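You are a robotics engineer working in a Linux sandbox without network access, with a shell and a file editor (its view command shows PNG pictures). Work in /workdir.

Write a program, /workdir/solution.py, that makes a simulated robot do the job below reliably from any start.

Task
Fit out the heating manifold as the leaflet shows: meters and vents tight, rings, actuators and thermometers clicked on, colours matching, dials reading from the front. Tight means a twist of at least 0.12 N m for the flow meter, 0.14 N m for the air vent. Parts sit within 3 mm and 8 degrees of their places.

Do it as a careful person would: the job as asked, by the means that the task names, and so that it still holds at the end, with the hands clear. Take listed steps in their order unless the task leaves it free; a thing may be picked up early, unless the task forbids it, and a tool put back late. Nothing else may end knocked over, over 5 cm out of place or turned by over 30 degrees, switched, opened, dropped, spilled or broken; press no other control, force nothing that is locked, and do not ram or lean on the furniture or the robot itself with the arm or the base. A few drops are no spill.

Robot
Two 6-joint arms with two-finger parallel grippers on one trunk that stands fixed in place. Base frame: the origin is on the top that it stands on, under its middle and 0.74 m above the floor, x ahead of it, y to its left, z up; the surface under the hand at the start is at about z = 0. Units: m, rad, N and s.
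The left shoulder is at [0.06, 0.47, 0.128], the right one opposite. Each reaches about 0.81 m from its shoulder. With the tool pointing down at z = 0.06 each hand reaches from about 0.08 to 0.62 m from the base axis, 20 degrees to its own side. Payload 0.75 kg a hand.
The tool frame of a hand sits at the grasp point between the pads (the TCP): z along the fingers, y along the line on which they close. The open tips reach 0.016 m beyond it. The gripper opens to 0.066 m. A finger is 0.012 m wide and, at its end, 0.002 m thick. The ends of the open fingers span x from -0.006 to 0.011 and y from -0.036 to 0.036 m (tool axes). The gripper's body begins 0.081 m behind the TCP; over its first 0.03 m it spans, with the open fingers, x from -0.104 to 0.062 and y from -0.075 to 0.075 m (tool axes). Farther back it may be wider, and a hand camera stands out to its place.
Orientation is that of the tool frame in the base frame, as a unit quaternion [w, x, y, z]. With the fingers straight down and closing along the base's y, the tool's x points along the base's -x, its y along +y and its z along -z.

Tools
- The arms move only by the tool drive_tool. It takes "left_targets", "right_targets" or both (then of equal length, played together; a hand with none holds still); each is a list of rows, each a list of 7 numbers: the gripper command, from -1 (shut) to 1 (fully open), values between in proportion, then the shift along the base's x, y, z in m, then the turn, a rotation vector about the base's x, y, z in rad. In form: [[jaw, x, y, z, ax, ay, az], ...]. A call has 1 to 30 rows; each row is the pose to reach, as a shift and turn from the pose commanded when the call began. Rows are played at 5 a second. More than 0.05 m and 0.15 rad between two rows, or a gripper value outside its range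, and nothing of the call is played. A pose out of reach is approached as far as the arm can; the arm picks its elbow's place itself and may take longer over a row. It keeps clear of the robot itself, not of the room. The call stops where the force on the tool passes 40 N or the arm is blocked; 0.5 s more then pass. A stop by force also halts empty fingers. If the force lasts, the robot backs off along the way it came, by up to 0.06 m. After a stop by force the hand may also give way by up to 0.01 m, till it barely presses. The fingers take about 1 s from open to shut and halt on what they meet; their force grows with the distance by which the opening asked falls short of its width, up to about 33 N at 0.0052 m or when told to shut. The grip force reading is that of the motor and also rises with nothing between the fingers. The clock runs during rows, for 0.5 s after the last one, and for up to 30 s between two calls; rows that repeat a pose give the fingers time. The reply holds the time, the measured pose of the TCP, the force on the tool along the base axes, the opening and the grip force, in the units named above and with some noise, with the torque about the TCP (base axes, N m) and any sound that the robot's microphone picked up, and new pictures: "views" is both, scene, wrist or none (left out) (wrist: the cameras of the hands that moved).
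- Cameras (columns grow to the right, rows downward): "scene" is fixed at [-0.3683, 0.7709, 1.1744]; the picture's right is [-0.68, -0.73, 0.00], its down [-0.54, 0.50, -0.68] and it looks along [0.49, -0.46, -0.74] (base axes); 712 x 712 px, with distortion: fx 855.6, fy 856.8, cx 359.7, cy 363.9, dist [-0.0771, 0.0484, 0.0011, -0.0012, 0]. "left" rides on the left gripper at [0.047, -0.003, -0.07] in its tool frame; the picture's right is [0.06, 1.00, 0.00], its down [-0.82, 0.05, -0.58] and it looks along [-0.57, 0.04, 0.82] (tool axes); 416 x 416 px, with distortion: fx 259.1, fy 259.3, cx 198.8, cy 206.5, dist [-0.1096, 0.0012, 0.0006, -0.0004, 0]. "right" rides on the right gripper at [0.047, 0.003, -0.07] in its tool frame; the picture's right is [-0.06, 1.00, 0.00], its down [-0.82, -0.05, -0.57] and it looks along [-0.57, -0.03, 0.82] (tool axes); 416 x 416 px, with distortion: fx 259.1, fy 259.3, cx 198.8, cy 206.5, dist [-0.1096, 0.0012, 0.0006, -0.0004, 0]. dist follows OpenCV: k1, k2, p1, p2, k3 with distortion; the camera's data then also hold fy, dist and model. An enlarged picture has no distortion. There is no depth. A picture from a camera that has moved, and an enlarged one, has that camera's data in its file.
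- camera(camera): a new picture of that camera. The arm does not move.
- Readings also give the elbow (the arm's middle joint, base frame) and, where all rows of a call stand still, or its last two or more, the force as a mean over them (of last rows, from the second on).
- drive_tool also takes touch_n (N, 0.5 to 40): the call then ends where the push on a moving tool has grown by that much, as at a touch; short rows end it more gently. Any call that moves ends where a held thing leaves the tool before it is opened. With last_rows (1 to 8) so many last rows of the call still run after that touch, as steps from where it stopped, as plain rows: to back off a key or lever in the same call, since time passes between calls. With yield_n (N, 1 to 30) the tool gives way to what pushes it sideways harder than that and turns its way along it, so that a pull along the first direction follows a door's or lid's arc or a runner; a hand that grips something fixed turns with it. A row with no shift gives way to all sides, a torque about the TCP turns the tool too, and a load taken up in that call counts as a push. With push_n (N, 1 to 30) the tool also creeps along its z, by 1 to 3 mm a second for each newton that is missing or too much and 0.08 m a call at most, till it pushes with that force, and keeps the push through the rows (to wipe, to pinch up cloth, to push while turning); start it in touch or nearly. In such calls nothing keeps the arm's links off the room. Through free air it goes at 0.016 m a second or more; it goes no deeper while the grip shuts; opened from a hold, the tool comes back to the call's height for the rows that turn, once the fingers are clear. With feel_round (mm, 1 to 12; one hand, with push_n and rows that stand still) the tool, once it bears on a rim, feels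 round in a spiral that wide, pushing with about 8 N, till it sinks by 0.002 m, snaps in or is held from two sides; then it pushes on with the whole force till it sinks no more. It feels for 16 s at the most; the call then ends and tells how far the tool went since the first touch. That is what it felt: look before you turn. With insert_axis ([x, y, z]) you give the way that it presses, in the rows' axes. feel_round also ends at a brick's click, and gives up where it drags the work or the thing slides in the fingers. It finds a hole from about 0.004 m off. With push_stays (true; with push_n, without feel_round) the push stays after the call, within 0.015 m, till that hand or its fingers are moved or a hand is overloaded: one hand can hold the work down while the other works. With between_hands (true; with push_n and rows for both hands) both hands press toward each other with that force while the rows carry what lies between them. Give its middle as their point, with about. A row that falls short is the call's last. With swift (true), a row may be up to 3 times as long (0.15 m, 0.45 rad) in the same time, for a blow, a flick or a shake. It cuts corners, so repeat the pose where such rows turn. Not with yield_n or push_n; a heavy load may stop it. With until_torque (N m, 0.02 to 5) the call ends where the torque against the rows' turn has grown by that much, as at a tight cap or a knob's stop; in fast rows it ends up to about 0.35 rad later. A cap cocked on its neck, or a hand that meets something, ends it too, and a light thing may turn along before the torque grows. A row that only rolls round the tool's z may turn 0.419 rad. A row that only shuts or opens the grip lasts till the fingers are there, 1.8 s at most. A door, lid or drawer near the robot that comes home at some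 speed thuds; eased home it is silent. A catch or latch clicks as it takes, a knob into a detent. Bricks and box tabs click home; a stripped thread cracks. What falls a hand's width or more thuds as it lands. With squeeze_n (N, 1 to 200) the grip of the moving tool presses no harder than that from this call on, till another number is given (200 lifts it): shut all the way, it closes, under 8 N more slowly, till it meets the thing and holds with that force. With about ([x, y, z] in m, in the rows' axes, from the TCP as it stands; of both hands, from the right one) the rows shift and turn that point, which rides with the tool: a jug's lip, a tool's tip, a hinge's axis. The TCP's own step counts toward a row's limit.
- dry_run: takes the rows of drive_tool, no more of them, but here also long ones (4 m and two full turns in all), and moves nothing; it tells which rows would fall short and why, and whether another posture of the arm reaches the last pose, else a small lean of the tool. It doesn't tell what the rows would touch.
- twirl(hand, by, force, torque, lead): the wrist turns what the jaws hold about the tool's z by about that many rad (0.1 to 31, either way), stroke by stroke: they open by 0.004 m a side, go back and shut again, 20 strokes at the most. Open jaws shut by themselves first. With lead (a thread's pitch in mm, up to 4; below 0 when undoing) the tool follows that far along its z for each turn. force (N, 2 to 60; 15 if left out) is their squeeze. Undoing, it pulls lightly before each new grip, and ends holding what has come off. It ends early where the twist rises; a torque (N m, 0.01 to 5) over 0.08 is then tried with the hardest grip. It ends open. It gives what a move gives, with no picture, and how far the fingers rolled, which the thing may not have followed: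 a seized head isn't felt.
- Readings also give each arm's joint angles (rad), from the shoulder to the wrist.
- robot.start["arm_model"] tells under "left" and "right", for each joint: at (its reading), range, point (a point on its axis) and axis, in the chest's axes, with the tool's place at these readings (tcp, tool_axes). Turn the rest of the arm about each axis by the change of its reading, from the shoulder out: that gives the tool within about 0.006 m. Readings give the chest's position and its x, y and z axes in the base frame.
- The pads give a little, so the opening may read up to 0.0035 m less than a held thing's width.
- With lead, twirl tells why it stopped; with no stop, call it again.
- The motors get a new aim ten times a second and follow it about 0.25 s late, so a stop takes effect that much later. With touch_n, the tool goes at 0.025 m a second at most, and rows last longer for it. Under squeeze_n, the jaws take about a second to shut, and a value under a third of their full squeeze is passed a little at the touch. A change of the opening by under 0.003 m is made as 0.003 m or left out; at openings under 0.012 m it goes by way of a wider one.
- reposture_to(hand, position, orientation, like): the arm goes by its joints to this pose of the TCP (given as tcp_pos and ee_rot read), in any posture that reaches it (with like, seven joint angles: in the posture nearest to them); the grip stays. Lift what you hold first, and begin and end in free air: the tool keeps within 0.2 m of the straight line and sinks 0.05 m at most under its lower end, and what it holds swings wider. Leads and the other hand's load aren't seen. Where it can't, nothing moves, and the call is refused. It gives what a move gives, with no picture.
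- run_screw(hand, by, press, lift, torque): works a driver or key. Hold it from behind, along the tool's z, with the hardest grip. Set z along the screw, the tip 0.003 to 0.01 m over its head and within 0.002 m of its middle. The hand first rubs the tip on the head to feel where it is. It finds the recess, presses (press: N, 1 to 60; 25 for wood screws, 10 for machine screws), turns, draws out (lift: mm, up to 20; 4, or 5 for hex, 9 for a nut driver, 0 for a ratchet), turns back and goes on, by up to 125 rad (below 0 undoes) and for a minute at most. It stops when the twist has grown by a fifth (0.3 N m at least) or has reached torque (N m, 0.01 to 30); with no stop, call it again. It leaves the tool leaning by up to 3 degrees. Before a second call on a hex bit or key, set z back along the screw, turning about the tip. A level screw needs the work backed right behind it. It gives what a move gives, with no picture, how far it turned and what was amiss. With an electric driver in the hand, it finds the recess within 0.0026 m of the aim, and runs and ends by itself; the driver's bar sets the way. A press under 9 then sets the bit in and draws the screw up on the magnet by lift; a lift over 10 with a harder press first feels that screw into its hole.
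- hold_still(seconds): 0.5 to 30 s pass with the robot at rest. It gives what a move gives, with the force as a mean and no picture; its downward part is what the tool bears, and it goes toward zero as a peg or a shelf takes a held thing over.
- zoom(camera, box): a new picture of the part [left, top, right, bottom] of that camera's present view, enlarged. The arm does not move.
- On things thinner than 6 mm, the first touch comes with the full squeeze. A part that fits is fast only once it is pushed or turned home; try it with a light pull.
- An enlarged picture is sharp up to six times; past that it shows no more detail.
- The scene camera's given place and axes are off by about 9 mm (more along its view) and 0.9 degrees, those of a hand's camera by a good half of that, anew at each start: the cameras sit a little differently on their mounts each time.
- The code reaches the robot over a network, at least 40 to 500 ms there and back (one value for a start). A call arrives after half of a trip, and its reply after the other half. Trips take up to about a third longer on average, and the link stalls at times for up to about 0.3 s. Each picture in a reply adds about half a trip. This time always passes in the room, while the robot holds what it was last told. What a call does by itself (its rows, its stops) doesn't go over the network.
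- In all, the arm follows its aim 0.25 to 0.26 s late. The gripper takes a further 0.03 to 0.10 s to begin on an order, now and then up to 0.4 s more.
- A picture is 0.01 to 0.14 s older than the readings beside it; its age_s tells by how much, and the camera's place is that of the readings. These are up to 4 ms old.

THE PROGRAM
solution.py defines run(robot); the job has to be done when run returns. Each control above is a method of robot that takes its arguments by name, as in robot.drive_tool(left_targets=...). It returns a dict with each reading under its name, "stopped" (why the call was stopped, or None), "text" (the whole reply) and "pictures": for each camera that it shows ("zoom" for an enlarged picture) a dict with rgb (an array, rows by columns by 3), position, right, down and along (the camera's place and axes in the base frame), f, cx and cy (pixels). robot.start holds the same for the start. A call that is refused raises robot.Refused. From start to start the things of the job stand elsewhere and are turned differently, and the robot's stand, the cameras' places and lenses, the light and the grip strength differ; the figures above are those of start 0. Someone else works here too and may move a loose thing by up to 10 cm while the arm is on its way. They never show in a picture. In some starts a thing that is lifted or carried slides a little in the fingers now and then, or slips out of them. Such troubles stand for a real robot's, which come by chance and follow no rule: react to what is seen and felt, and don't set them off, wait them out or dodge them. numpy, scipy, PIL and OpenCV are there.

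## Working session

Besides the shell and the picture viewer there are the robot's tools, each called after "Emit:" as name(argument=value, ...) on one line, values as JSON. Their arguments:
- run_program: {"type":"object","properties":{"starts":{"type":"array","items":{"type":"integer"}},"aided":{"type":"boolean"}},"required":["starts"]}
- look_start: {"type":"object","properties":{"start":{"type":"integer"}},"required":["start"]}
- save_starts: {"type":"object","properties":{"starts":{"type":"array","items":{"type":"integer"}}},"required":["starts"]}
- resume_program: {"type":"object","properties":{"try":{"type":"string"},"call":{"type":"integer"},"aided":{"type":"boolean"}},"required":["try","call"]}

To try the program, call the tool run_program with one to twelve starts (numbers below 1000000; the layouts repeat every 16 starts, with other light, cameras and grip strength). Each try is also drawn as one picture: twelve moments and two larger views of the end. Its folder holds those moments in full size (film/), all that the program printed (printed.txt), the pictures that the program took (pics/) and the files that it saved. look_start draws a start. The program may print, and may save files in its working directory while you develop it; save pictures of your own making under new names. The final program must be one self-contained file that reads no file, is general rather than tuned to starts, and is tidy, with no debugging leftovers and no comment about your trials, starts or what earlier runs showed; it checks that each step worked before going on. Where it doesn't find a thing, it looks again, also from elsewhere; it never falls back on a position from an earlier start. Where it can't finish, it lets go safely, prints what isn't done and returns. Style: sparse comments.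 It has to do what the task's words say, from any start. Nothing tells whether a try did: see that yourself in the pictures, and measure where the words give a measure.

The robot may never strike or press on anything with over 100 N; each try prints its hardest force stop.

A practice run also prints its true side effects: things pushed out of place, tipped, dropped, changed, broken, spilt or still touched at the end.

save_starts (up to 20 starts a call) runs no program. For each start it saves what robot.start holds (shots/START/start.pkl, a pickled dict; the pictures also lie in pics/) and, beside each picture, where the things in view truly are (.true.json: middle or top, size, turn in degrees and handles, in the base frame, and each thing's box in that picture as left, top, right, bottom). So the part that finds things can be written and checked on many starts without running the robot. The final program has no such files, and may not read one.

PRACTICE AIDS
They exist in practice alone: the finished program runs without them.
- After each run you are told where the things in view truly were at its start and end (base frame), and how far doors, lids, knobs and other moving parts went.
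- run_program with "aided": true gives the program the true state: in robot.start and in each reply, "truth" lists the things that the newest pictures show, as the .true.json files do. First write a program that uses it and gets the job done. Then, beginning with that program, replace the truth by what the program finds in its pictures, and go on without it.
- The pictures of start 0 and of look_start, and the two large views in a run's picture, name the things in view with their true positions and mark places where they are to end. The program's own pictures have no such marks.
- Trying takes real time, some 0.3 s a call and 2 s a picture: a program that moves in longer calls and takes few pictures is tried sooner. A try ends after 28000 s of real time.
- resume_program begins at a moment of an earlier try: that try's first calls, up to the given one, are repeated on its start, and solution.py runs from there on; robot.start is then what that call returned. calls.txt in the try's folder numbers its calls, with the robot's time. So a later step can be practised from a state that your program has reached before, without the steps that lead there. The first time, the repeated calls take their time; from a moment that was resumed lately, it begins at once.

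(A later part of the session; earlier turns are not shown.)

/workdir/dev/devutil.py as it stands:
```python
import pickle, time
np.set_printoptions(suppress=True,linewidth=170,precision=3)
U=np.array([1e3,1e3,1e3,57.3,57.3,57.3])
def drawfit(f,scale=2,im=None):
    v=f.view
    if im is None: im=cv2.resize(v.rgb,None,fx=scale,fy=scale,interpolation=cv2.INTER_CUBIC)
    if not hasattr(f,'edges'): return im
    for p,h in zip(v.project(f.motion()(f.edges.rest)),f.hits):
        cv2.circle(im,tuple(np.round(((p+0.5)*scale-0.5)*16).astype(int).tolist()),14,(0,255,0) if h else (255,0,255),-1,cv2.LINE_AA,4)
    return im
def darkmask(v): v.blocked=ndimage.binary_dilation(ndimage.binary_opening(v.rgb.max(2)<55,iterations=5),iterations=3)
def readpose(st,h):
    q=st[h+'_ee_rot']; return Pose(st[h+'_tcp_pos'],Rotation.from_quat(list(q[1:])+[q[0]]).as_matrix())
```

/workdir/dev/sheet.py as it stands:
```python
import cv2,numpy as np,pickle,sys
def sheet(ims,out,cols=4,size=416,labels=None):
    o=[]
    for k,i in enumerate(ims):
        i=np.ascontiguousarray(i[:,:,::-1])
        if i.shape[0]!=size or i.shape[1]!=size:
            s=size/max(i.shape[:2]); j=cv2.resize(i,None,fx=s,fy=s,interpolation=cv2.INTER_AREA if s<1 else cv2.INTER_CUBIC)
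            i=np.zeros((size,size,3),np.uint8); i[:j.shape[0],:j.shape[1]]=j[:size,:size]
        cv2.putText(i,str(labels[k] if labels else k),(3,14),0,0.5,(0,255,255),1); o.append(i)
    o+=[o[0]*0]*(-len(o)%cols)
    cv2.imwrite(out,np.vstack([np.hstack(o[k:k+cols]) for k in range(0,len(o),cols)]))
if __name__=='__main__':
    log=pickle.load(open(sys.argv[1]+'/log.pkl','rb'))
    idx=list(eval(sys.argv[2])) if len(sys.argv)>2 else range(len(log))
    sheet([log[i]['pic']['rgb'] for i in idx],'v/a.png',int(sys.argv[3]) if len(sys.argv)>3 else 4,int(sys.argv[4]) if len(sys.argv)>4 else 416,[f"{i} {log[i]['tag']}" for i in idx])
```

```bash
cd /workdir; cat src/d_arm.py
```

```text
# ---------------------------------------------------------------- the arms

JOINTS = (0, 1, 3, 4, 5, 6)
OPEN = 0.066
# Prior of the calibration: joint offsets, camera mount (shift, turn), base (shift, turn).
CALIBRATION = np.r_[0.015, 0.012, 0.015, 0.055, 0.04, 0.055, [0.005] * 3, [0.007] * 3,
                    0.022, 0.022, 0.005, 0.004, 0.004, 0.012]
BAND = np.array([0.0042, 0.002, 0.003, 0.0015, 0.001, 0.005])
STIFFNESS = np.array([60, 265, 227, 20, 70, 20])
READING_NOISE = np.r_[[0.00025] * 3, [0.0012] * 3]


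class Mishap(Exception):
    """Something did not go as planned; the step has to look again."""


def floats(values):
    return [float(v) for v in values]


def about(point, v):
    R = rot(v)
    return Pose(point - R @ point, R)


class Chain:
    """Kinematics of one arm as its motors see it."""

    def __init__(self, model, chest):
        self.axes, self.points, whole = [], [], Pose(chest)
        for j in JOINTS:
            axis, point = np.array(model["axis"][j]), np.array(model["point"][j])
            self.axes.append(whole.R @ unit(axis))
            self.points.append(whole(point))
            whole = whole * about(point, -unit(axis) * model["at"][j])
        self.tool = whole * Pose(model["tcp"], np.array(model["tool_axes"]).T)
        self.tool.R = rot(rotvec(self.tool.R))
        self.limits = np.array([model["range"][j] for j in JOINTS])
        self.shoulder, self.elbow, self.wrist = self.points[1], self.points[2], self.points[4]
        self.upper, self.fore = norm(self.elbow - self.shoulder), norm(self.wrist - self.elbow)
        self.wrist_in_tool = self.tool.inv()(self.wrist)

    def forward(self, q):
        """The tool's pose, and each joint's axis and a point on it."""
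        whole, axes, points = Pose(), [], []
        for axis, point, angle in zip(self.axes, self.points, q):
            axes.append(whole.R @ axis)
            points.append(whole(point))
            whole = whole * about(point, axis * angle)
        return whole * self.tool, np.array(axes), np.array(points)

    def pose(self, q):
        return self.forward(q)[0]

    def jacobian(self, q, point=None):
        tool, axes, points = self.forward(q)
        return np.r_[np.cross(axes, (tool.p if point is None else point) - points).T, axes.T]

    def inverse(self, pose, polish=2):
        """Elbow-up joint angles for a pose, and how far the wrist is from full stretch."""
        def elevation(v):
            return np.arctan2(v[2], v[0])

        to = pose(self.wrist_in_tool) - self.shoulder
        slack = self.upper + self.fore - norm(to)
        span = np.clip(norm(to), 0.05, self.upper + self.fore - 1e-4)
        upper = np.arctan2(to[2], np.hypot(*to[:2])) + np.arccos(
            (self.upper ** 2 + span ** 2 - self.fore ** 2) / (2 * self.upper * span))
        bend = np.arccos((span ** 2 - self.upper ** 2 - self.fore ** 2) / (2 * self.upper * self.fore))
        q = np.zeros(6)
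        q[0] = np.arctan2(to[1], to[0]) * self.axes[0][2]
        q[1] = elevation(self.elbow - self.shoulder) - upper
        q[2] = wrap(elevation(self.wrist - self.elbow) - (upper - bend) - q[1])
        rest = self.pose(q).R.T @ pose.R
        roll, pitch = self.tool.R.T @ self.axes[3], self.tool.R.T @ self.axes[4]
        frame = np.c_[roll, pitch, np.cross(roll, pitch)]
        q[3:] = Rotation.from_matrix(frame.T @ rest @ frame).as_euler("XYX")
        q[5] *= np.sign(self.axes[3] @ self.axes[5])
        for _ in range(polish if slack > 0.002 else 0):
            q += np.linalg.lstsq(self.jacobian(q), pose.minus(self.pose(q)), rcond=1e-3)[0]
        return q, slack


class Arm:
    """An arm that learns from its camera where its hand truly is, and allows for its joints' friction."""

    def __init__(self, robot, name):
        self.robot, self.name = robot, name
        self.chain = Chain(robot.start["arm_model"][name], robot.start["chest position"])
        self.forget()
        self.lean = np.zeros(6)
        self.jaw = 1.0
        self.held = self.hold = None
        self.target = None
        self.sounds = ""
        self.read(robot.start)
        self.aim = self.reading.R
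        self.mount = self.reading.inv() * View(robot.start["pictures"][name]).given

    def read(self, reply):
        w, x, y, z = reply[self.name + "_ee_rot"]
        self.reading = Pose(reply[self.name + "_tcp_pos"], Rotation.from_quat([x, y, z, w]).as_matrix())
        self.q = self.chain.inverse(self.reading)[0]
        self.width = reply[self.name + "_gripper_width"]
        self.force = np.array(reply[self.name + "_ft_force"])
        self.torque = np.array(reply[self.name + "_ft_torque"])
        self.sounds += str(reply.get("heard") or "")

    # ---- where the hand truly is

    def forget(self):
        self.error, self.error_covariance = np.zeros(18), np.diag(CALIBRATION ** 2)
        self.sightings, self.local = [], np.zeros(3)

    def base(self):
        return Pose(self.error[12:15] + self.local) * about(self.chain.shoulder, self.error[15:])

    @property
    def shoulder(self):
        return self.chain.shoulder + self.error[12:15]

    def true_pose(self, q):
        return self.base() * self.chain.pose(q + self.error[:6])

    @property
    def pose(self):
        return self.true_pose(self.q)

    @property
    def true_mount(self):
        return self.mount.moved(self.error[6:9], self.error[9:12])

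    def joints_for(self, pose, polish=2):
        q, slack = self.chain.inverse(self.base().inv() * pose, polish)
        return q - self.error[:6], slack

    def allows(self, q):
        inside = np.all((q > self.chain.limits[:, 0] + 0.05) & (q < self.chain.limits[:, 1] - 0.05))
        return inside and abs(q[3]) < 1.5 and q[4] > 0.25

    def reaches(self, pose, spare=0.007):
        q, slack = self.joints_for(pose, 0)
        return slack > spare and self.allows(q)

    def within_reach(self, pose):
        """The pose, with the fingers swung outwards as far as the arm needs to get there."""
        sideways = unit(np.cross(pose.p - self.shoulder, EZ))
        for angle in np.arange(0, 1.0, 0.01):
            swung = pose.moved(0, sideways * angle)
            if norm(swung(self.chain.wrist_in_tool) - self.shoulder) < self.chain.upper + self.chain.fore - 0.004:
                if swung.p[2] < 0.06 or self.joints_for(swung, 0)[0][4] < self.chain.limits[4, 1] - 0.04:
                    break
        return swung

    def camera_model(self, q):
        """The camera's pose and its derivative by the calibration; for q None, in the tool's frame."""
        slope = np.zeros((6, 18))
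        if q is None:
            slope[:, 6:12] = np.eye(6)
            return self.true_mount, slope
        tool = self.true_pose(q)
        camera = tool * self.true_mount
        slope[:, :6] = self.chain.jacobian(q + self.error[:6], self.base().inv()(camera.p))
        slope[:, 6:12] = np.kron(np.eye(2), tool.R)
        slope[:, 12:] = np.eye(6)
        slope[:3, 15:] = np.cross(np.eye(3), camera.p - self.chain.shoulder).T
        return camera, slope

    def calibrate(self, q, camera, covariance):
        self.sightings.append((q, camera, np.linalg.inv(covariance)))
        if len(self.sightings) > 50:
            del self.sightings[20]
        for _ in range(4 if len(self.sightings) < 12 else 1):
            normal = np.diag(CALIBRATION ** -2)
            pull = -normal @ self.error
            for q, seen, information in self.sightings:
                expected, slope = self.camera_model(q)
                miss = seen.minus(expected)
                weight = information / (1 + (miss @ information @ miss / 40 if len(self.sightings) > 8 else 0))
                normal = normal + slope.T @ weight @ slope
                pull = pull + slope.T @ weight @ miss
            self.error_covariance = np.linalg.inv(normal)
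            self.error = self.error + self.error_covariance @ pull

    def fingers(self, tool=None):
        tool = self.pose if tool is None else tool
        return [(FINGERS[side], tool * Pose(side * EY * self.width / 2)) for side in (-1, 1)]

    def look(self):
        """A picture, taken again if the hand had not come to rest."""
        for _ in range(3):
            reply = self.robot.camera(camera=self.name)
            self.sounds += str(reply.get("heard") or "")
            view = View(reply["pictures"][self.name])
            before, self.reading = self.reading, view.given * self.mount.inv()
            if norm(self.reading.minus(before) / READING_NOISE) < 2.5:
                break
        view.q = self.q = self.chain.inverse(self.reading)[0]
        view.pose = self.camera_model(view.q)[0]
        return view

    def sight(self, view, bodies, chosen, on_hand=False, focus=None):
        """Fits bodies of known place and learns from it; what error is left at the focus is allowed for locally."""
        q, self.local = None if on_hand else view.q, np.zeros(3)
        view.pose, slope = self.camera_model(q)
        noise = np.diag(READING_NOISE ** 2) * (0.2 if on_hand else 1)
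        prior = slope @ self.error_covariance @ slope.T + 9 * noise
        fit = Fit(view, bodies, chosen, view.pose.p, np.linalg.cholesky(prior).T)
        spread = np.sqrt(np.trace(prior[:3, :3])) / 0.15 + np.sqrt(np.trace(prior[3:, 3:]))
        if spread > 0.03:
            fit.search((12, 8, 4) if spread > 0.06 else (5,), 7000 if spread > 0.06 else 600)
        fit.refine((4, 3, 2, 1.5) if spread > 0.03 else (3, 1.5, 1.5))
        seen = fit.motion().inv() * view.pose
        good = fit.count > (40 if on_hand else 90) and fit.share > 0.5
        if good:
            information = np.linalg.inv(fit.covariance) - 0.999 * np.eye(6)
            unbiased = np.linalg.solve(information, np.linalg.solve(fit.covariance, fit.x))
            covariance = fit.freedom.T @ np.linalg.inv(information) @ fit.freedom
            self.calibrate(q, fit.motion(unbiased).inv() * view.pose, 3 * covariance + noise)
            if focus is not None:
                self.local = np.clip(0.7 * (focus - (self.camera_model(q)[0] * seen.inv())(focus)), -0.002, 0.002)
        view.pose = self.camera_model(view.q)[0]
        return good

    # ---- moving

    def lag(self, q, lean):
        """How far the joints' aim lies beyond where they come to rest."""
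        _, axes, points = self.chain.forward(q)
        lever = np.cross(axes, points[5] - points)[:, 2]
        return lean * (BAND + np.abs(lever) * (0, 0.018, 0.012, 0, 0, 0)) + lever * (0, 0.035, 0.03, 0, 0, 0)

    def present_aim(self):
        """The joints' aim: known from the last move if the hand bears on something, else from where it rests."""
        return self.q + self.lag(self.q, self.lean) if self.target is None else self.target

    def send(self, rows, target):
        rows = [[self.jaw] + floats(row) for row in rows]
        reply = self.robot.drive_tool(**{self.name + "_targets": rows})
        self.read(reply)
        stopped = reply["stopped"] or ""
        last = re.search(r"in row (\d+)", stopped)
        if "measured one" in stopped:
            self.aim, self.target, self.lean = self.reading.R, self.q, np.zeros(6)
        else:
            self.aim = rot(rows[min(int(last[1]), len(rows)) - 1 if last else -1][4:]) @ self.aim
            self.target = None if stopped else target
        return stopped

    def play(self, aims, jaw=None, bearing=False):
        """Sends the rows for a list of joint aims."""
        self.jaw = self.jaw if jaw is None else float(np.clip(2 * jaw / OPEN - 1, -1, 1))
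        miss = rotvec(self.aim @ self.chain.pose(aims[0]).R.T)
        offset = np.r_[0, 0, 0, np.linalg.lstsq(self.chain.jacobian(aims[0])[3:, 3:], miss, rcond=0.05)[0]]
        poses = [self.chain.pose(aims[0] + offset)]
        for before, q in zip(aims, aims[1:]):
            step = self.chain.pose(q + offset).minus(poses[-1])
            count = int(max(norm(step[:3]) / 0.047, norm(step[3:]) / 0.14)) + 1
            poses += [self.chain.pose(between + offset) for between in np.linspace(before, q, count + 1)[1:]]
        stopped = ""
        while len(poses) > 1 and not stopped:
            rows = []
            for pose in poses[1:31]:
                row = pose.minus(poses[0])
                if rows and norm(row[3:]) > 2.6:
                    break
                rows.append(row)
            poses = poses[len(rows):]
            stopped = self.send(rows, aims[-1] if bearing else None)
        if stopped and not bearing:
            raise Mishap(stopped)

    def roll(self, by):
        """Turns the last joint alone, clockwise as seen from the wrist; returns the twist that it meets."""
        count, sense = int(abs(by) / 0.415) + 1, np.sign(self.chain.axes[5] @ self.chain.tool.axis)
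        rows = [np.r_[0, 0, 0, self.aim[:, 2] * by * (k + 1) / count] for k in range(count)]
        self.lean[5] = sense * np.sign(by)
        stopped = self.send(rows, self.present_aim() + sense * by * np.eye(6)[5])
        if stopped:
            raise Mishap(stopped)
        return -self.torque @ self.reading.axis

    def anchor(self):
        """Tells the arm outright where it is, so that the way in which the tool is aimed is known."""
        aim = self.chain.pose(self.q + self.lag(self.q, 0))
        x, y, z, w = Rotation.from_matrix(aim.R).as_quat()
        self.read(self.robot.reposture_to(hand=self.name, position=floats(aim.p), orientation=floats([w, x, y, z]),
                                          like=floats(np.insert(self.q, 2, 0))))
        self.aim, self.target, self.lean = aim.R, None, np.zeros(6)

    def way(self, corners, start=None, step=0.01):
        """Joint angles along a way from corner to corner (true poses) that bends round the shoulder."""
        way, centre = [self.q if start is None else start], self.shoulder * (1, 1, 0)
        for corner in corners:
            first, last = way[-1], self.joints_for(self.within_reach(corner))[0]
            begin = self.true_pose(first)
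            a, b = begin.p - centre, corner.p - centre
            turn = heading(b) - heading(a)
            b, axis = rot(-EZ * turn) @ b, rot(-EZ * turn) @ corner.axis
            count = int(max(norm(corner.p - begin.p), abs(last[5] - first[5]) / 10, norm(axis - begin.axis) / 3) / step)
            for t in np.arange(1, count + 1) / (count + 1):
                bent = Pose(a + t * (b - a), rot(t * swing(begin.axis, axis)) @ begin.R)
                q = self.joints_for(self.within_reach(Pose(centre, rot(EZ * t * turn)) * bent), 0)[0]
                q[5] = first[5] + t * (last[5] - first[5])
                way.append(q)
            way.append(last)
        return np.array(way)

    def follow(self, corners, speed=0.04, jaw=None, bearing=False):
        """Goes along the corners at so many metres a row, easing out at the end."""
        way = self.way(corners)
        steps = [self.chain.pose(b).minus(self.chain.pose(a)) for a, b in zip(way, way[1:])]
        cost = np.r_[0, np.cumsum([max(norm(s[:3]) / speed, norm(s[3:]) / 0.125, 1e-6) for s in steps])]
        marks, rate = [cost[-1]], min(0.004 / speed, 0.5)
        while marks[-1] > 1e-9:
            marks.append(max(marks[-1] - min(rate, 0.35 + 0.5 * marks[-1]), 0))
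            rate = min(2 * rate, 1)
        stops = np.array([np.interp(marks[::-1], cost, way[:, j]) for j in range(6)]).T
        aims = [self.present_aim()]
        for before, q in zip(stops, stops[1:]):
            self.lean = np.clip(self.lean + (q - before) / 0.001, -1, 1)
            aims.append(q + self.lag(q, self.lean))
        self.play(aims, jaw, bearing)

    def nudge(self, goal):
        """A short move in which each joint that has to turn is taken through its dead band."""
        aims = [self.present_aim()]
        wanted = self.joints_for(goal)[0] - self.q
        turns = np.abs(wanted) > (0.0005, 0.0006, 0.0007, 0.0015, 0.0015, 0.006)
        wanted, self.lean = wanted * turns, np.where(turns, np.sign(wanted), self.lean)
        step = self.chain.jacobian(self.q) @ wanted
        count = int(max(norm(step[:3]) / 0.006, norm(step[3:]) / 0.05)) + 1
        aims += [q + self.lag(q, self.lean) for q in np.linspace(self.q, self.q + wanted, count + 1)[1:]]
        self.play(aims + aims[-1:])

    def settle(self, goal, tolerance, point=(0, 0, TIP), tries=3):
        """Nudges until a point that rides with the tool is where the goal puts it; returns the miss."""
        goal = self.within_reach(goal)
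        for left in range(tries, -1, -1):
            miss = norm((goal(point) - self.pose(point)) * (1, 1, 0.5))
            if not left or miss < tolerance and norm(goal.minus(self.pose)[3:]) < 0.02:
                return miss
            self.nudge(goal)

    def bear(self, goal, force=0.0):
        """Aims at a pose near by and bears straight down there, whatever holds the hand back."""
        q = self.joints_for(goal)[0]
        loaded = q - force * self.chain.jacobian(q)[2] / STIFFNESS
        first = self.present_aim()
        self.lean = np.clip((loaded - self.q) / 0.005, -1, 1)
        last = loaded + self.lag(q, self.lean)
        count = int(norm(self.chain.pose(last).p - self.chain.pose(first).p) / 0.006) + 1
        self.play([*np.linspace(first, last, count + 1), last], bearing=True)

    def grip(self, opening):
        self.play([self.present_aim()] * 2, opening, self.target is not None)


def hand_pose(p, yaw, tilt=0.0):
    """Fingers down; yaw is the way the camera looks, and tilt swings the fingers that way."""
    return Pose(p, rot(EZ * yaw) @ rot(-EY * tilt) @ DOWN)
```

```bash
cd /workdir; ls exp dev; grep -l dry_run -r exp dev old 2>/dev/null; cat build.py; cat dev/harness.py; cat exp/all.py exp/all2.py
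```

```text
dev:
a2.py
a3.py
a4.py
a5.py
aims.py
ba0.pkl
c1.py
c2.py
cam0.py
camposes13.pkl
camposes15.pkl
camposes8.pkl
common.py
d1.py
d2.py
data.py
devutil.py
dials.pkl
engine0.py
fitgen.py
fitgen2.py
fitman.py
fitman2.py
furn.pkl
h1.py
h2.py
h3.py
h4.py
h5.py
h6.py
harness.py
hdr0.py
j1.py
j2.py
j3.py
lc.py
lg
man1.py
manposes.pkl
manq.pkl
pics.py
plot.py
r1.py
s1.py
sheet.py
show.py
t1.py
t10.py
t11.py
t12.py
t13.py
t14.py
t15.py
t16.py
t17.py
t18.py
t2.py
t3.py
t4.py
t5.py
t6.py
t7.py
t8.py
t9.py
tones.pkl
u1.py
u2.py
u3.py
u4.py
u5.py
u6.py
u7.py
u8.py
u9.py

exp:
all.py
all2.py
e1.py
e10.py
e11.py
e12.py
e2.py
e3.py
e4.py
e5.py
e6.py
e7.py
e8.py
e9.py
f1.py
f2.py
g1.py
h1.py
h2.py
lib1.py
r1.py
#!/usr/bin/env python
"""build.py [exp/foo.py] : dev build;  build.py --final : plain concatenation"""
import sys,glob
src=''.join(open(f).read() for f in sorted(glob.glob('/workdir/src/[a-z]_*.py')))
if '--final' not in sys.argv:
    src+='\n\n'+open('/workdir/dev/sheet.py').read().split("if __name__")[0]+open('/workdir/dev/devutil.py').read()+'\n'+open('/workdir/dev/harness.py').read()
    for f in sys.argv[1:]: src+='\n\n'+open(f).read()
compile(src,'solution.py','exec')
open('/workdir/solution.py','w').write(src); print(len(src.splitlines()),'lines')
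import os, sys, io, traceback, functools
class Rec:
    """Records every call; keeps pictures as png."""
    def __init__(s,robot,n0=0):
        s._r=robot; s.start=robot.start; s.Refused=robot.Refused; s.n=n0; s.calls=[]; s.t=robot.start.get('t',0); s.truth=robot.start.get('truth'); s.npic=0
    def __getattr__(s,name):
        if name.startswith('_'): raise AttributeError(name)
        def call(**kw):
            s.n+=1
            try: r=getattr(s._r,name)(**kw)
            except s.Refused as e:
                s.calls.append((s.n,name,kw,('refused',str(e)))); log('REFUSED',name,e); raise
            s.t=r.get('t',s.t)
            if r.get('truth'): s.truth=r['truth']
            s.calls.append((s.n,name,kw,{k:v for k,v in r.items() if k not in('pictures','arm_model')})); s.last=r
            for p in (r.get('pictures') or {}).values(): p['call']=s.n; s.npic+=1
            if r.get('stopped'): log('STOPPED:',r['stopped'])
            if r.get('heard'): log('HEARD',r['heard'])
            return r
        return call
REC=None; SUMMARY=[]; T0=time.time(); LOGF=None
def log(*a):
    line=(f'[{REC.n} {REC.t:.0f}s] ' if REC else '')+' '.join(str(x) for x in a)
    if LOGF: LOGF.write(line+'\n'); LOGF.flush()
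    else: print(line)
def pack(r):
    r=dict(r)
    if r.get('pictures'):
        r['pictures']={k:{**p,'rgb':cv2.imencode('.png',np.asarray(p['rgb']),[cv2.IMWRITE_PNG_COMPRESSION,1])[1]} for k,p in r['pictures'].items()}
    return r
def unpack(r):
    r=dict(r)
    if r.get('pictures'): r['pictures']={k:{**p,'rgb':cv2.imdecode(p['rgb'],1)} for k,p in r['pictures'].items()}
    return r
def _consts():
    c={'kind:'+k.name:k for k in KINDS}
    c.update({n:globals()[n] for n in ('TRAY','EASEL','TRUNK','ARM_BASE')}); c.update({f'finger{s}':f for s,f in FINGERS.items()}); return c
class _P(pickle.Pickler):
    def __init__(s,h): super().__init__(h); s.ids={id(v):k for k,v in _consts().items()}
    def persistent_id(s,o):
        if isinstance(o,Rec) or type(o).__name__=='Replay': return 'robot'
        if isinstance(o,type) and globals().get(o.__name__) is o: return 'class:'+o.__name__
        return s.ids.get(id(o))
def dump(o,f):
    with open(f,'wb') as h: _P(h).dump(o)
def load(f,robot=None):
    c=_consts()
    class _U(pickle.Unpickler):
        def persistent_load(s,i): return robot if i=='robot' else c[i] if i in c else globals()[i[6:]]
    return _U(open(f,'rb')).load()
def _vget(s):
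    d={k:v for k,v in s.__dict__.items() if k not in('image','tones','rgb','blocked')}
    d['png']=cv2.imencode('.png',s.rgb,[cv2.IMWRITE_PNG_COMPRESSION,3])[1]; return d
def _vset(s,d):
    s.__dict__.update(d)
    if 'png' in d:
        s.rgb=cv2.imdecode(s.__dict__.pop('png'),1); s.image=s.rgb.astype(np.float32); s.blocked=np.zeros(s.rgb.shape[:2],bool)
        s.tones=balanced(s.image)
View.__getstate__=_vget; View.__setstate__=_vset
_vinit=View.__init__
def _v2(s,p): _vinit(s,p); s.call=p.get('call',0)
View.__init__=_v2
def P6(d): return np.round(d*U,1)
def mm(p): return np.round(np.asarray(p)*1000,1)
def wrapm(cls,name,before=None,after=None):
    f=getattr(cls,name) if isinstance(cls,type) else cls[name]
    @functools.wraps(f)
    def g(*a,**k):
        if before: before(*a,**k)
        t=time.process_time(); r=f(*a,**k); CPU[name]=CPU.get(name,0)+time.process_time()-t
        if after: after(r,*a,**k)
        return r
    setattr(cls,name,g) if isinstance(cls,type) else cls.__setitem__(name,g)
CPU={}
def tdesc(t): return f'{t.kind.name}@{mm(t.pose.p)} tilt {np.degrees(np.arccos(np.clip(t.pose.axis[2],-1,1))):.0f}'
def hdesc(a,p): return f'{a.name[0].upper()} {mm(p.p)} yaw {np.degrees(p.yaw-np.pi)%360:.0f} tilt {np.degrees(np.arccos(np.clip(-p.axis[2],-1,1))):.0f} q {a.joints_for(p)[0].round(2)}'
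def tru(thing,arm=None):
    T=REC.truth; T=T.get('things') if isinstance(T,dict) else T
    arm=arm or JOB[0].active
    if not T or arm is None: return ''
    key=thing.kind.name.split()[-1]; c=[(arm.base()(t['centre'])-thing.middle,t) for t in T if key in t['name'] and 'centre' in t]
    if not c: return ''
    d,t=min(c,key=lambda x:norm(x[0]))
    return f"TRUE{mm(d)} tilt {t.get('tilt')} z {t['centre'][2]}" if norm(d)<0.3 else ''
JOB=[None]; COUNT=[]
def instrument():
    os.makedirs('v',exist_ok=True)
    def ck(job,site,*a):
        dump(job,f'ck_{REC.n}.pkl'); log('=====',site.name,f'real {time.time()-T0:.0f}')
    wrapm(Job,'fit',ck,lambda r,job,site: (log('done' if site.done else 'NOT DONE',site.name),site.done or SUMMARY.append('NOT DONE '+site.name)))
    def step(job,f,*a):
        if f.__name__ in('fetch','deliver','fasten'): dump(job,f'ck_{REC.n}.pkl'); log('--',f.__name__)
    wrapm(Job,'attempt',step)
    wrapm(Job,'recover',lambda job,arm: (log('MISHAP','w',mm(arm.width),hdesc(arm,arm.pose)),COUNT.append(1)))
    LAST=[None]; mi=Mishap.__init__
    def m2(s,*a): mi(s,*a); LAST[0]=a
    Mishap.__init__=m2
    wrapm(Job,'choose',None,lambda r,*a: log('choose',tdesc(r[0]),hdesc(r[1],r[2])))
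    wrapm(Job,'search',lambda job,kinds: log('search',[(k.name,job.world.missing(k)) for k in kinds if job.world.missing(k)]),
          lambda r,job,kinds: log('searched, missing',[(k.name,job.world.missing(k)) for k in kinds if job.world.missing(k)]))
    S={}
    def s0(w,view,hand):
        S['t']=list(w.things); dump((w,view,hand),f'v/{view.call}.pkl')
    def s1(r,w,view,hand):
        for t in S['t']:
            if t not in w.things: log('   gone',tdesc(t),'view',view.call)
        for t in w.things:
            if t not in S['t']: log('   found',tdesc(t),'view',view.call,f'range {t.range:.2f}')
    wrapm(World,'lose',lambda w,t: log('   lose',tdesc(t)))
    wrapm(World,'survey',s0,s1); wrapm(World,'guesses'); wrapm(globals(),'route'); wrapm(globals(),'lookout'); wrapm(Arm,'way')
    wrapm(World,'find_furniture',None,lambda r,w,v: (log('furniture',r,[(mm(p.p)[:2],round(p.yaw,2)) for _,p in w.furniture()]),dump(v,'v/scene.pkl')))
    wrapm(World,'read_dial',None,lambda r,*a: log('   dial',r if r is None else round(np.degrees(r),1)))
    wrapm(World,'check_site',lambda w,view,site,hand: dump((w,view,hand,w.sites.index(site)),f'v/{view.call}s.pkl'),lambda r,w,v,site,hand: log('   site',r,site.thing and mm(site.thing.pose.p[2]),FITS[-1],tru(site.thing)))
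    def sg0(a,view,*x,**k): S['cam']=a.camera_model(view.q)[0]
    def sg1(r,a,view,*x,**k):
        if not r or len(a.sightings)<9 or norm(view.pose.p-S['cam'].p)>0.001: log('   sight',r,FITS[-1],'cam change',P6(view.pose.minus(S['cam'])),'local',mm(a.local))
    wrapm(Arm,'sight',sg0,sg1)
    FITS=[]
    wrapm(Fit,'refine',None,lambda r,f,*a,**k: FITS.append(f'{f.count}/{f.share:.2f}') or FITS.__delitem__(slice(0,-5)))
    def h0(job,a,view): S['hold']=a.hold; dump((job.world,view,a),f'v/{view.call}h.pkl')
    wrapm(Job,'check_hold',h0,lambda r,job,a,view: log('   hold',FITS[-2:],'change',P6(a.hold.minus(S['hold'])),'slant',round(np.degrees(slant(a.hold)),1),'w',mm(a.width),tru(a.held,a)))
    def st0(a,*x,**k): S['n']=REC.n
    wrapm(Arm,'settle',st0,lambda r,a,goal,tol,*x: log('   settle',mm(r),'of',mm(tol),'in',REC.n-S['n']))
    def b1(r,a,goal,force=0,**k):
        log('   bear',force,'miss',mm(a.pose.p-goal.p),'F',a.force,('origin z %.1f'%((a.pose*a.hold).p[2]*1000)) if a.held else '')
    wrapm(Arm,'bear',None,b1)
    TW=[]
    wrapm(Arm,'roll',None,lambda r,a,by: TW.append(('%d' if by>.2 else '(%d)')%round(r*100)) if by>0 else None)
    def g1(r,a,o):
        if o==0: log('   shut',mm(a.width))
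        elif TW: log('   twists',*TW,'z',mm(a.pose.p[2])); TW.clear()
    wrapm(Arm,'grip',None,g1)
    wrapm(Job,'set_down',lambda job,a,goal: log('   set down',mm(goal.p),hdesc(a,goal*a.hold.inv())))
    wrapm(Job,'insert',lambda job,a,site,goal: log('   insert',mm(goal.p),hdesc(a,goal*a.hold.inv())))
def devrun(robot,main,ck=None):
    global REC,LOGF
    REC=Rec(robot,int(ck.split('_')[-1][:-4]) if ck else 0); LOGF=open('log.txt','w'); instrument()
    globals()['print']=lambda *a,**k: log('PRINT',*a) if not k else __import__('builtins').print(*a,**k)
    try:
        JOB[0]=load(ck,REC) if ck else Job(REC); main(JOB[0])
    except Exception: traceback.print_exc(file=sys.stdout); traceback.print_exc(file=LOGF)
    finally:
        pickle.dump((pack(robot.start),REC.calls),open('calls.pkl','wb'))
        log('cpu',{k:round(v) for k,v in CPU.items()})
        print(f'calls {REC.n} pics {REC.npic} sim {REC.t:.0f}s real {time.time()-T0:.0f}s cpu {time.process_time():.0f}s mishaps {len(COUNT)}',*SUMMARY,file=sys.stdout)
def run(robot): devrun(robot,Job.run)
def dials(job):
    job.prepare(); w=job.world; red,blue=w.sites[-2:]
    keep=red.pose; red.pose=keep.moved(0,EZ*0.4); job.fit(red); red.pose=keep; red.done=False
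    log('askew',red.askew(red.thing.pose)); job.fit(red)
    keep=blue.pose; blue.pose=keep.moved(0,EZ*-1.0); job.attempt(job.fetch,blue,0)
    if not job.active.held: job.attempt(job.fetch,blue,0)
    ins=Job.insert
    def insert(self,arm,site,goal): site.pose=keep; return ins(self,arm,site,goal)
    Job.insert=insert
    job.fit(blue); job.finish()
def run(robot):
    devrun(robot,dials if norm(np.array(robot.start['left_tcp_pos'])-[0.3346,0.38,0.3308])<0.0006 else Job.run)
```

```bash
cd /workdir; cat src/a_geom.py; cat src/b_fit.py
```

```text
import itertools
import re

import numpy as np
import cv2
from scipy import ndimage
from scipy.optimize import linear_sum_assignment
from scipy.spatial import ConvexHull
from scipy.spatial.transform import Rotation

MM = 0.001
EX, EY, EZ = np.eye(3)
DOWN = np.diag([-1.0, 1.0, -1.0])


# ---------------------------------------------------------------- geometry

def rot(v):
    return cv2.Rodrigues(np.array(v, float))[0]


def rotvec(R):
    return Rotation.from_matrix(R).as_rotvec()


def norm(v):
    return float(np.linalg.norm(v))


def unit(v):
    return np.asarray(v, float) / max(norm(v), 1e-12)


def wrap(a):
    return (a + np.pi) % (2 * np.pi) - np.pi


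def swing(a, b):
    """The smallest rotation vector that turns direction a into b."""
    axis = np.cross(a, b)
    return unit(axis) * np.arctan2(norm(axis), np.dot(a, b))


def heading(v):
    return float(np.arctan2(v[1], v[0]))


class Pose:
    def __init__(self, p=(0, 0, 0), R=None):
        self.p = np.array(p, float)
        self.R = np.eye(3) if R is None else np.array(R, float)

    def __mul__(self, other):
        return Pose(self(other.p), self.R @ other.R)

    def __call__(self, points):
        return np.asarray(points, float) @ self.R.T + self.p

    def inv(self):
        return Pose(-self.p @ self.R, self.R.T)

    def moved(self, shift, turn=(0, 0, 0)):
        return Pose(self.p + shift, rot(turn) @ self.R)

    def minus(self, other):
        return np.r_[self.p - other.p, rotvec(self.R @ other.R.T)]

    @property
    def axis(self):
        return self.R[:, 2]

    @property
    def yaw(self):
        return heading(self.R[:, 0])


class View:
    """A picture with its lens and the pose of its camera."""

    def __init__(self, picture):
        u, _, v = np.linalg.svd(np.array([picture[k] for k in ("right", "down", "along")], float).T)
        self.given = self.pose = Pose(picture["position"], u @ v)
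        self.f = np.array([picture["f"], picture.get("fy", picture["f"])], float)
        self.c = np.array([picture["cx"], picture["cy"]], float)
        self.dist = np.array(picture.get("dist", [0] * 5), float)
        self.rgb = np.asarray(picture["rgb"])
        self.image = self.rgb.astype(np.float32)
        self.size = np.array(self.rgb.shape[1::-1])
        self.blocked = np.zeros(self.rgb.shape[:2], bool)
        self.tones = balanced(self.image)

    def pixel(self, local):
        depth = np.maximum(local[..., 2], 1e-4)
        x, y = local[..., 0] / depth, local[..., 1] / depth
        r = np.minimum(x * x + y * y, 2.5)
        k1, k2, p1, p2, k3 = self.dist
        g = 1 + r * (k1 + r * (k2 + r * k3))
        return np.stack([x * g + 2 * p1 * x * y + p2 * (r + 2 * x * x),
                         y * g + p1 * (r + 2 * y * y) + 2 * p2 * x * y], -1) * self.f + self.c

    def project(self, points):
        return self.pixel((np.asarray(points, float) - self.pose.p) @ self.pose.R)

    def rays(self, uv):
        uv = np.asarray(uv, float)
        local = np.concatenate([(uv - self.c) / self.f, np.ones(uv.shape[:-1] + (1,))], -1)
        for _ in range(12 if self.dist.any() else 0):
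            local[..., :2] += 1.15 * (uv - self.pixel(local)) / self.f
        return local @ self.pose.R.T / np.linalg.norm(local, axis=-1, keepdims=True)

    def on_level(self, uv, z):
        d = self.rays(uv)
        return self.pose.p + d * ((z - self.pose.p[2]) / np.minimum(d[..., 2], -1e-3))[..., None]

    def inside(self, uv, margin=0):
        return np.all((uv >= margin) & (uv <= self.size - 1 - margin), -1)

    def free(self, uv, margin=2):
        ij = np.clip(np.round(uv).astype(int), 0, self.size - 1)
        return self.inside(uv, margin) & ~self.blocked[ij[..., 1], ij[..., 0]]

    def sample(self, uv, image=None):
        image = self.image if image is None else image
        flat = uv.reshape(-1, 2)
        at = [flat[:, 1], flat[:, 0]]
        planes = [ndimage.map_coordinates(image[..., k], at, order=1, mode="nearest")
                  for k in range(image.shape[2])]
        return np.stack(planes, -1).reshape(uv.shape[:-1] + (-1,))


# ---------------------------------------------------------------- solids

class Lathe:
    """A turned solid; its profile is a chain of (radius, height) in mm."""

    def __init__(self, stuff, profile, at=(0, 0)):
        self.stuff = STUFF.index(stuff)
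        self.profile = np.array(profile, float) * MM
        self.at = np.array([at[0], at[1], 0]) * MM
        low, high = self.profile[:, 1].min(), self.profile[:, 1].max()
        self.middle = self.at + EZ * (low + high) / 2
        self.girth, self.half = self.profile[:, 0].max(), (high - low) / 2
        self.radius = np.hypot(self.girth, self.half)
        self.corners = np.array([(*xy, z) for r, z in self.profile for xy in polygon(r, 8, self.at[:2])])

    def distance(self, points):
        off = points - self.middle
        return np.maximum(np.hypot(off[:, 0], off[:, 1]) - self.girth, np.abs(off[:, 2]) - self.half)

    def cast(self, eye, d):
        o = eye - self.at
        best = np.full(len(d), np.inf)
        dd, od, oo = d[:, 0] ** 2 + d[:, 1] ** 2, d[:, :2] @ o[:2], o[:2] @ o[:2]
        for (r0, z0), (r1, z1) in zip(self.profile, self.profile[1:]):
            if abs(z1 - z0) < 1e-9:
                t = (z0 - o[2]) / d[:, 2]
                rr = oo + t * (2 * od + t * dd)
                best = np.where((t > 0) & (t < best) & ((rr - r0 * r0) * (rr - r1 * r1) <= 0), t, best)
                continue
            k = (r1 - r0) / (z1 - z0)
            r = r0 + k * (o[2] - z0)
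            a, b = dd - (k * d[:, 2]) ** 2, od - r * k * d[:, 2]
            root = np.sqrt(b * b - a * (oo - r * r))
            for t in ((-b - root) / a, (-b + root) / a):
                z = o[2] + t * d[:, 2]
                best = np.where((t > 0) & (t < best) & ((z - z0) * (z - z1) <= 0), t, best)
        return best

    def curves(self, eye, spacing):
        for r, z in self.profile:
            if r > 0:
                a = np.linspace(0, 2 * np.pi, int(2 * np.pi * r / spacing) + 6, endpoint=False)
                c, s = np.cos(a), np.sin(a)
                yield self.at + np.c_[r * c, r * s, z + 0 * a], np.c_[-s, c, 0 * a]
        o = eye - self.at
        for (r0, z0), (r1, z1) in zip(self.profile, self.profile[1:]):
            if abs(z1 - z0) > 1.5 * spacing:
                cos = (r0 + (r1 - r0) / (z1 - z0) * (o[2] - z0)) / max(np.hypot(o[0], o[1]), 1e-9)
                if abs(cos) < 1:
                    for a in np.arctan2(o[1], o[0]) + np.array([-1, 1]) * np.arccos(cos):
                        out = np.array([np.cos(a), np.sin(a), 0])
                        yield segment(self.at + r0 * out + z0 * EZ, self.at + r1 * out + z1 * EZ, spacing)


class Hull:
    """The convex hull of some corners (mm); without edges it only hides other things."""

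    def __init__(self, stuff, corners, edges=True):
        self.stuff = STUFF.index(stuff)
        self.corners = np.array(corners, float) * MM
        hull = ConvexHull(self.corners)
        self.planes = np.unique(hull.equations.round(9), axis=0)
        self.edges = sorted({tuple(np.sort(np.delete(hull.simplices[a], k)))
                             for a, around in enumerate(hull.neighbors) for k, b in enumerate(around)
                             if edges and hull.equations[a, :3] @ hull.equations[b, :3] < 0.9999})
        self.middle = self.corners.mean(0)
        self.radius = np.linalg.norm(self.corners - self.middle, axis=1).max()

    def distance(self, points):
        return (self.planes[:, :3] @ points.T + self.planes[:, 3:]).max(0)

    def cast(self, eye, d):
        rate = d @ self.planes[:, :3].T
        t = -(self.planes[:, :3] @ eye + self.planes[:, 3]) / rate
        enter, leave = np.where(rate < 0, t, -np.inf).max(1), np.where(rate > 0, t, np.inf).min(1)
        return np.where((enter <= leave) & (enter > 0), enter, np.inf)

    def curves(self, eye, spacing):
        for a, b in self.edges:
            if norm(self.corners[a] - self.corners[b]) > spacing:
                yield segment(self.corners[a], self.corners[b], spacing)


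def segment(a, b, spacing):
    n = int(norm(b - a) / spacing + 0.37) + 1
    return a + np.outer((np.arange(n) + 0.5) / n, b - a), np.tile(unit(b - a), (n, 1))


def prism(stuff, outline, low, high, edges=True, order=(0, 1, 2)):
    corners = np.array([(a, b, z) for a, b in outline for z in (low, high)])
    return Hull(stuff, corners[:, order], edges)


def box(stuff, x0, x1, y0, y1, z0, z1, edges=True):
    return prism(stuff, [(x0, y0), (x1, y0), (x1, y1), (x0, y1)], z0, z1, edges)


def polygon(radius, sides, at=(0, 0), phase=0.0):
    a = phase + 2 * np.pi * np.arange(sides) / sides
    return np.c_[np.cos(a), np.sin(a)] * radius + at


def skin(solid, spacing):
    """Points all over a convex solid."""
    weights = np.array([(a, b, 16 - a - b) for a in range(17) for b in range(17 - a)]) / 16
    points = (weights @ solid.corners[ConvexHull(solid.corners).simplices]).reshape(-1, 3)
    return np.r_[solid.corners, points[np.unique(np.round(points / spacing), axis=0, return_index=True)[1]]]


def cast(bodies, eye, rays):
    """Distance to the first surface along each ray, its stuff and its body (-1: the table)."""
    with np.errstate(all="ignore"):
        depth = np.full(len(rays), 9.0)
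        stuff = np.full(len(rays), STUFF.index("wood"))
        owner = np.full(len(rays), -1)
        for index, (solids, pose) in enumerate(bodies):
            o, d = pose.inv()(eye), rays @ pose.R
            for solid in solids:
                to = solid.middle - o
                near = np.flatnonzero((d @ to) ** 2 >= to @ to - solid.radius ** 2)
                if len(near):
                    t = solid.cast(o, d[near])
                    first = t < depth[near]
                    near = near[first]
                    depth[near], stuff[near], owner[near] = t[first], solid.stuff, index
    return depth, stuff, owner


# ---------------------------------------------------------------- fitting solids to pictures

# Each stuff's colour in shade and in light, and the scatter of its log red/green and green/blue.
COLOURS = {
    "wood": ((66, 42, 26), (150, 112, 84), 0.045, 0.06),
    "tray": ((57, 35, 14), (179, 137, 88), 0.04, 0.07),
    "plate": ((90, 84, 75), (215, 207, 198), 0.035, 0.05),
    "steel": ((75, 65, 54), (205, 199, 194), 0.04, 0.06),
    "brass": ((67, 41, 11), (222, 193, 118), 0.05, 0.14),
    "bronze": ((45, 23, 2), (175, 134, 56), 0.06, 0.17),
    "black": ((8, 5, 2), (54, 48, 41), 0.09, 0.12),
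    "grey": ((42, 36, 31), (145, 136, 128), 0.04, 0.05),
    "white": ((88, 74, 60), (220, 212, 205), 0.04, 0.05),
    "dial": ((167, 157, 149), (245, 236, 234), 0.05, 0.05),
    "glass": ((56, 43, 38), (148, 118, 104), 0.15, 0.07),
    "red": ((62, 8, 4), (190, 65, 57), 0.22, 0.12),
    "wine": ((22, 0, 0), (75, 11, 9), 0.23, 0.06),
    "blue": ((21, 29, 49), (92, 125, 174), 0.17, 0.12),
    "yellow": ((110, 87, 22), (235, 210, 85), 0.05, 0.15),
    "green": ((28, 62, 26), (94, 140, 93), 0.13, 0.08),
    "orange": ((130, 62, 24), (220, 142, 85), 0.08, 0.13),
    "purple": ((58, 35, 72), (134, 100, 156), 0.07, 0.12),
}
STUFF = list(COLOURS)


def features(rgb):
    log = np.log(np.asarray(rgb, np.float32) + 10)
    return np.stack([log.mean(-1), log[..., 0] - log[..., 1], log[..., 1] - log[..., 2]], -1)


SHADE, LIGHT = (features([row[k] for row in COLOURS.values()]) for k in (0, 1))
MEAN, TREND = (LIGHT + SHADE) / 2, (LIGHT - SHADE) / 3
SCATTER = np.array([(0, *row[2:]) for row in COLOURS.values()], np.float32)
SPREAD = np.hypot(TREND, SCATTER)
UNKNOWN = 2.0


def balanced(image):
    """The features of a picture without its colour cast, going by the table's wood."""
    image, wood = cv2.GaussianBlur(image, (0, 0), 0.7), np.array([108, 76, 53], np.float32)
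    some, gain = image[::4, ::4].reshape(-1, 3), 1
    for window in ((1.0, 0.16, 0.22), (0.7, 0.08, 0.12)):
        near = some[np.all(np.abs(features(some * gain) - features(wood)) < window, -1)]
        if len(near) > 200:
            shift = np.median(np.log(wood / near), 0)
            gain = np.exp(shift - 0.4 * shift.mean())
    return features(image * gain)


class Patch:
    """The colours at some pixels, set against what the known bodies would show there."""

    def __init__(self, view, bodies, uv, area=1.0):
        u, v = np.clip(np.round(uv).astype(int), 0, view.size - 1).T
        self.eye, self.rays, self.seen, self.area = view.pose.p, view.rays(uv), view.free(uv, 0), area
        self.depth, self.stuff, self.owner = cast(bodies, self.eye, self.rays)
        off = view.tones[v, u][:, None] - MEAN
        light = off[..., 0] / TREND[:, 0]
        oddness = light ** 2 + sum(((off[..., k] - light * TREND[:, k]) / SCATTER[:, k]) ** 2 for k in (1, 2))
        self.misfit = np.minimum(oddness / 2 + np.log(TREND[:, 0] * SCATTER[:, 1:].prod(1)), UNKNOWN)

    def gain(self, body):
        """How much better a body explains the colours: in all, for each pixel, and the share of it in sight."""
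        depth, stuff, owner = cast([body], self.eye, self.rays)
        shown = np.flatnonzero((owner == 0) & (depth < self.depth) & self.seen)
        total = np.clip(self.misfit[shown, self.stuff[shown]] - self.misfit[shown, stuff[shown]], -3, 3).sum()
        return total * self.area, total / max(len(shown), 1), len(shown) / max(np.sum(owner == 0), 1)


def patch_around(view, bodies, point, radius, steps=40):
    reach = np.linspace(-1, 1, steps) * 1.25 * radius * view.f[0] / max((point - view.pose.p) @ view.pose.axis, 0.03)
    grid = np.stack(np.meshgrid(reach, reach), -1).reshape(-1, 2)
    return Patch(view, bodies, view.project(point) + grid, (reach[1] - reach[0]) ** 2)


class Outline:
    """The points where the chosen bodies show a clean edge between two stuffs."""

    def __init__(self, view, bodies, chosen, step=3.0, gap=2.0, margin=3):
        eye = view.pose.p
        points, tangents, source = [], [], []
        for k in chosen:
            solids, pose = bodies[k]
            local = pose.inv()(eye)
            for solid in solids:
                spacing = step * norm(local - solid.middle) / view.f[0]
                for p, t in solid.curves(local, spacing):
                    points.append(pose(p))
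                    tangents.append(t @ pose.R.T)
                    source.append(np.full(len(p), k))
        points, tangents, source = map(np.concatenate, (points, tangents, source))
        uv = view.project(points)
        along = view.project(points + 1e-5 * tangents) - uv
        length = np.linalg.norm(along, axis=1)
        normal = np.c_[along[:, 1], -along[:, 0]] / np.maximum(length, 1e-12)[:, None]
        ahead = (points - eye) @ view.pose.axis > 0.5 * np.linalg.norm(points - eye, axis=1)
        keep = np.flatnonzero(ahead & (length > 1e-9) & (view.free(uv, margin) if margin > 0
                                                         else view.inside(uv, margin)))

        def both_sides(width):
            probes = np.r_[uv[keep] - width * normal[keep], uv[keep] + width * normal[keep]]
            return [a.reshape(2, -1) for a in cast(bodies, eye, view.rays(probes))]

        depth, stuff, _ = both_sides(0.08)
        miss = np.abs(depth.min(0) - np.linalg.norm(points[keep] - eye, axis=1))
        good = (stuff[0] != stuff[1]) & (miss < 0.002 + 0.01 * depth.min(0))
        keep, stuff = keep[good], stuff[:, good]
        change = MEAN[stuff[1]] - MEAN[stuff[0]]
        weight = change / (SPREAD[stuff[0]] ** 2 + SPREAD[stuff[1]] ** 2)
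        contrast = np.sum(weight * change, 1)
        good = (both_sides(gap)[1] == stuff).all(0) & (contrast > 3)
        keep = keep[good]
        self.points, self.normal, self.source = points[keep], normal[keep], source[keep]
        self.stuff = stuff[:, good]
        self.weight = weight[good] / contrast[good, None]

    def __len__(self):
        return len(self.points)

    def measure(self, view, uv, reach):
        """How far along its normal each edge lies in the picture, and how strong it is (1: as expected)."""
        s = np.arange(-int(2 * reach) - 5, int(2 * reach) + 6) / 2
        rgb = view.sample(uv[:, None] + s[None, :, None] * self.normal[:, None])
        level = ndimage.gaussian_filter1d(np.einsum("nsk,nk->ns", features(rgb), self.weight), 1.0, axis=1)
        rise = level[:, 8:-2] - level[:, 2:-8]
        best = (np.minimum(rise, 0.9) + 0.1 * rise - 0.2 * (s[5:-5] / reach) ** 2).argmax(1)
        row = np.arange(len(best))
        window = rgb[row[:, None], best[:, None] + np.arange(11)]
        before = window[:, :2].mean(1)
        change = window[:, -2:].mean(1) - before
        share = np.einsum("nsk,nk->ns", window - before[:, None], change)
        share = np.clip(share / np.maximum((change ** 2).sum(1), 1)[:, None], 0, 1)
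        return s[best + 5] + (0.5 - share[:, 1:-1].mean(1)) * 4.5, rise[row, best]


class Fit:
    """Moves some bodies together, about a pivot, until their outline lies on the picture's edges.

    freedom has one row (shift, turn) for each way in which they may move, one sigma long.
    """

    def __init__(self, view, bodies, chosen, pivot, freedom, step=3.0):
        self.view, self.bodies, self.chosen, self.step = view, bodies, list(chosen), step
        self.pivot, self.freedom = np.array(pivot, float), np.array(freedom, float)
        self.x = np.zeros(len(self.freedom))
        self.covariance = np.eye(len(self.x))
        self.count, self.share = 0, 0.0

    def motion(self, x=None):
        twist = (self.x if x is None else x) @ self.freedom
        R = rot(twist[3:])
        return Pose(self.pivot + twist[:3] - R @ self.pivot, R)

    def outline(self, step, **options):
        move = self.motion()
        bodies = [(solids, move * pose if k in self.chosen else pose)
                  for k, (solids, pose) in enumerate(self.bodies)]
        edges = Outline(self.view, bodies, self.chosen, step, **options)
        edges.rest = move.inv()(edges.points)
        return edges

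    def flow(self, edges):
        uv = self.view.project(self.motion()(edges.rest))
        return uv, np.stack([(self.view.project(self.motion(self.x + 1e-4 * e)(edges.rest)) - uv) / 1e-4
                             for e in np.eye(len(self.x))], -1)

    def search(self, widths=(7, 4), tries=2500):
        """Random search through the freedom, for a start that is many pixels off."""
        rng = np.random.default_rng(0)
        edges = self.outline(self.step * 1.5, margin=-15)
        if len(edges) < 8:
            return self
        some = rng.permutation(len(edges))[:260]
        uv, flow = (a[some] for a in self.flow(edges))
        normal, weight = edges.normal[some], edges.weight[some].astype(np.float32)
        metric = np.einsum("nik,nil->kl", flow, flow) / len(uv)
        trials = rng.normal(size=(tries, len(self.x))) * 1.3 - self.x
        trials[0] = 0
        size = self.view.size
        for width in widths:
            blurred = features(cv2.GaussianBlur(self.view.image, (0, 0), width / 2.5))
            jitter = np.linalg.cholesky(np.linalg.inv(metric * len(self.x) / width ** 2 + 4 * np.eye(len(self.x))))
            for _ in range(2):
                at = uv + np.einsum("nik,tk->tni", flow, trials)
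                rise, seen = 0, True
                for side in (-1, 1):
                    ij = np.round(at + side * 0.55 * width * normal).astype(np.int32)
                    u, v = np.clip(ij[..., 0], 0, size[0] - 1), np.clip(ij[..., 1], 0, size[1] - 1)
                    seen = seen & (u == ij[..., 0]) & (v == ij[..., 1]) & ~self.view.blocked[v, u]
                    rise = rise + side * np.einsum("tnk,nk->tn", blurred[v, u], weight)
                score = np.where(seen, np.clip(rise, -0.6, 0.6), 0.08).mean(1)
                score -= 0.004 * np.sum((trials + self.x) ** 2, 1)
                top = trials[np.argsort(-score)[:20]]
                children = np.repeat(top, max(tries // 80, 4), 0)
                trials = np.r_[top, children + rng.normal(size=children.shape) @ jitter.T * 0.8]
        self.x = self.x + top[0]
        return self

    def refine(self, reaches=(4, 2.5, 1.5)):
        edges = None
        for reach in reaches:
            if edges is None or drift > 0.7:
                edges, drift = self.outline(self.step), 0.0
            self.count, self.share = 0, 0.0
            if len(edges) < 8:
                return self
            uv, flow = self.flow(edges)
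            offset, strength = edges.measure(self.view, uv, reach)
            slope = np.einsum("nik,ni->nk", flow, edges.normal)
            trust = np.clip((strength - 0.15) / 0.25, 0, 1)
            change = np.zeros(len(self.x))
            for k in range(8):
                scale = max(reach * 0.7 ** k, 0.3 * reach, 0.55)
                weight = trust / (1 + ((offset - slope @ change) / scale) ** 2) ** 2 / 0.8 ** 2
                normal = slope.T @ (slope * weight[:, None]) + np.eye(len(self.x))
                change = np.linalg.solve(normal, slope.T @ (weight * offset) - self.x)
            self.x = self.x + change
            drift += np.abs(slope @ change).mean()
            self.edges, self.covariance = edges, np.linalg.inv(normal)
            self.hits = (strength > 0.22) & (np.abs(offset - slope @ change) < 0.9)
            self.count, self.share = int(self.hits.sum()), float(self.hits.mean())
        return self


def freedom(shift, turn=(0, 0, 0), frame=None):
    """Rows of a Fit's freedom from the sigmas along and about the axes of a frame."""
    frame = np.eye(3) if frame is None else frame
    sigmas = np.r_[np.broadcast_to(shift, 3), np.broadcast_to(turn, 3)]
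    return (np.kron(np.eye(2), frame.T) * sigmas[:, None])[sigmas > 0]
```

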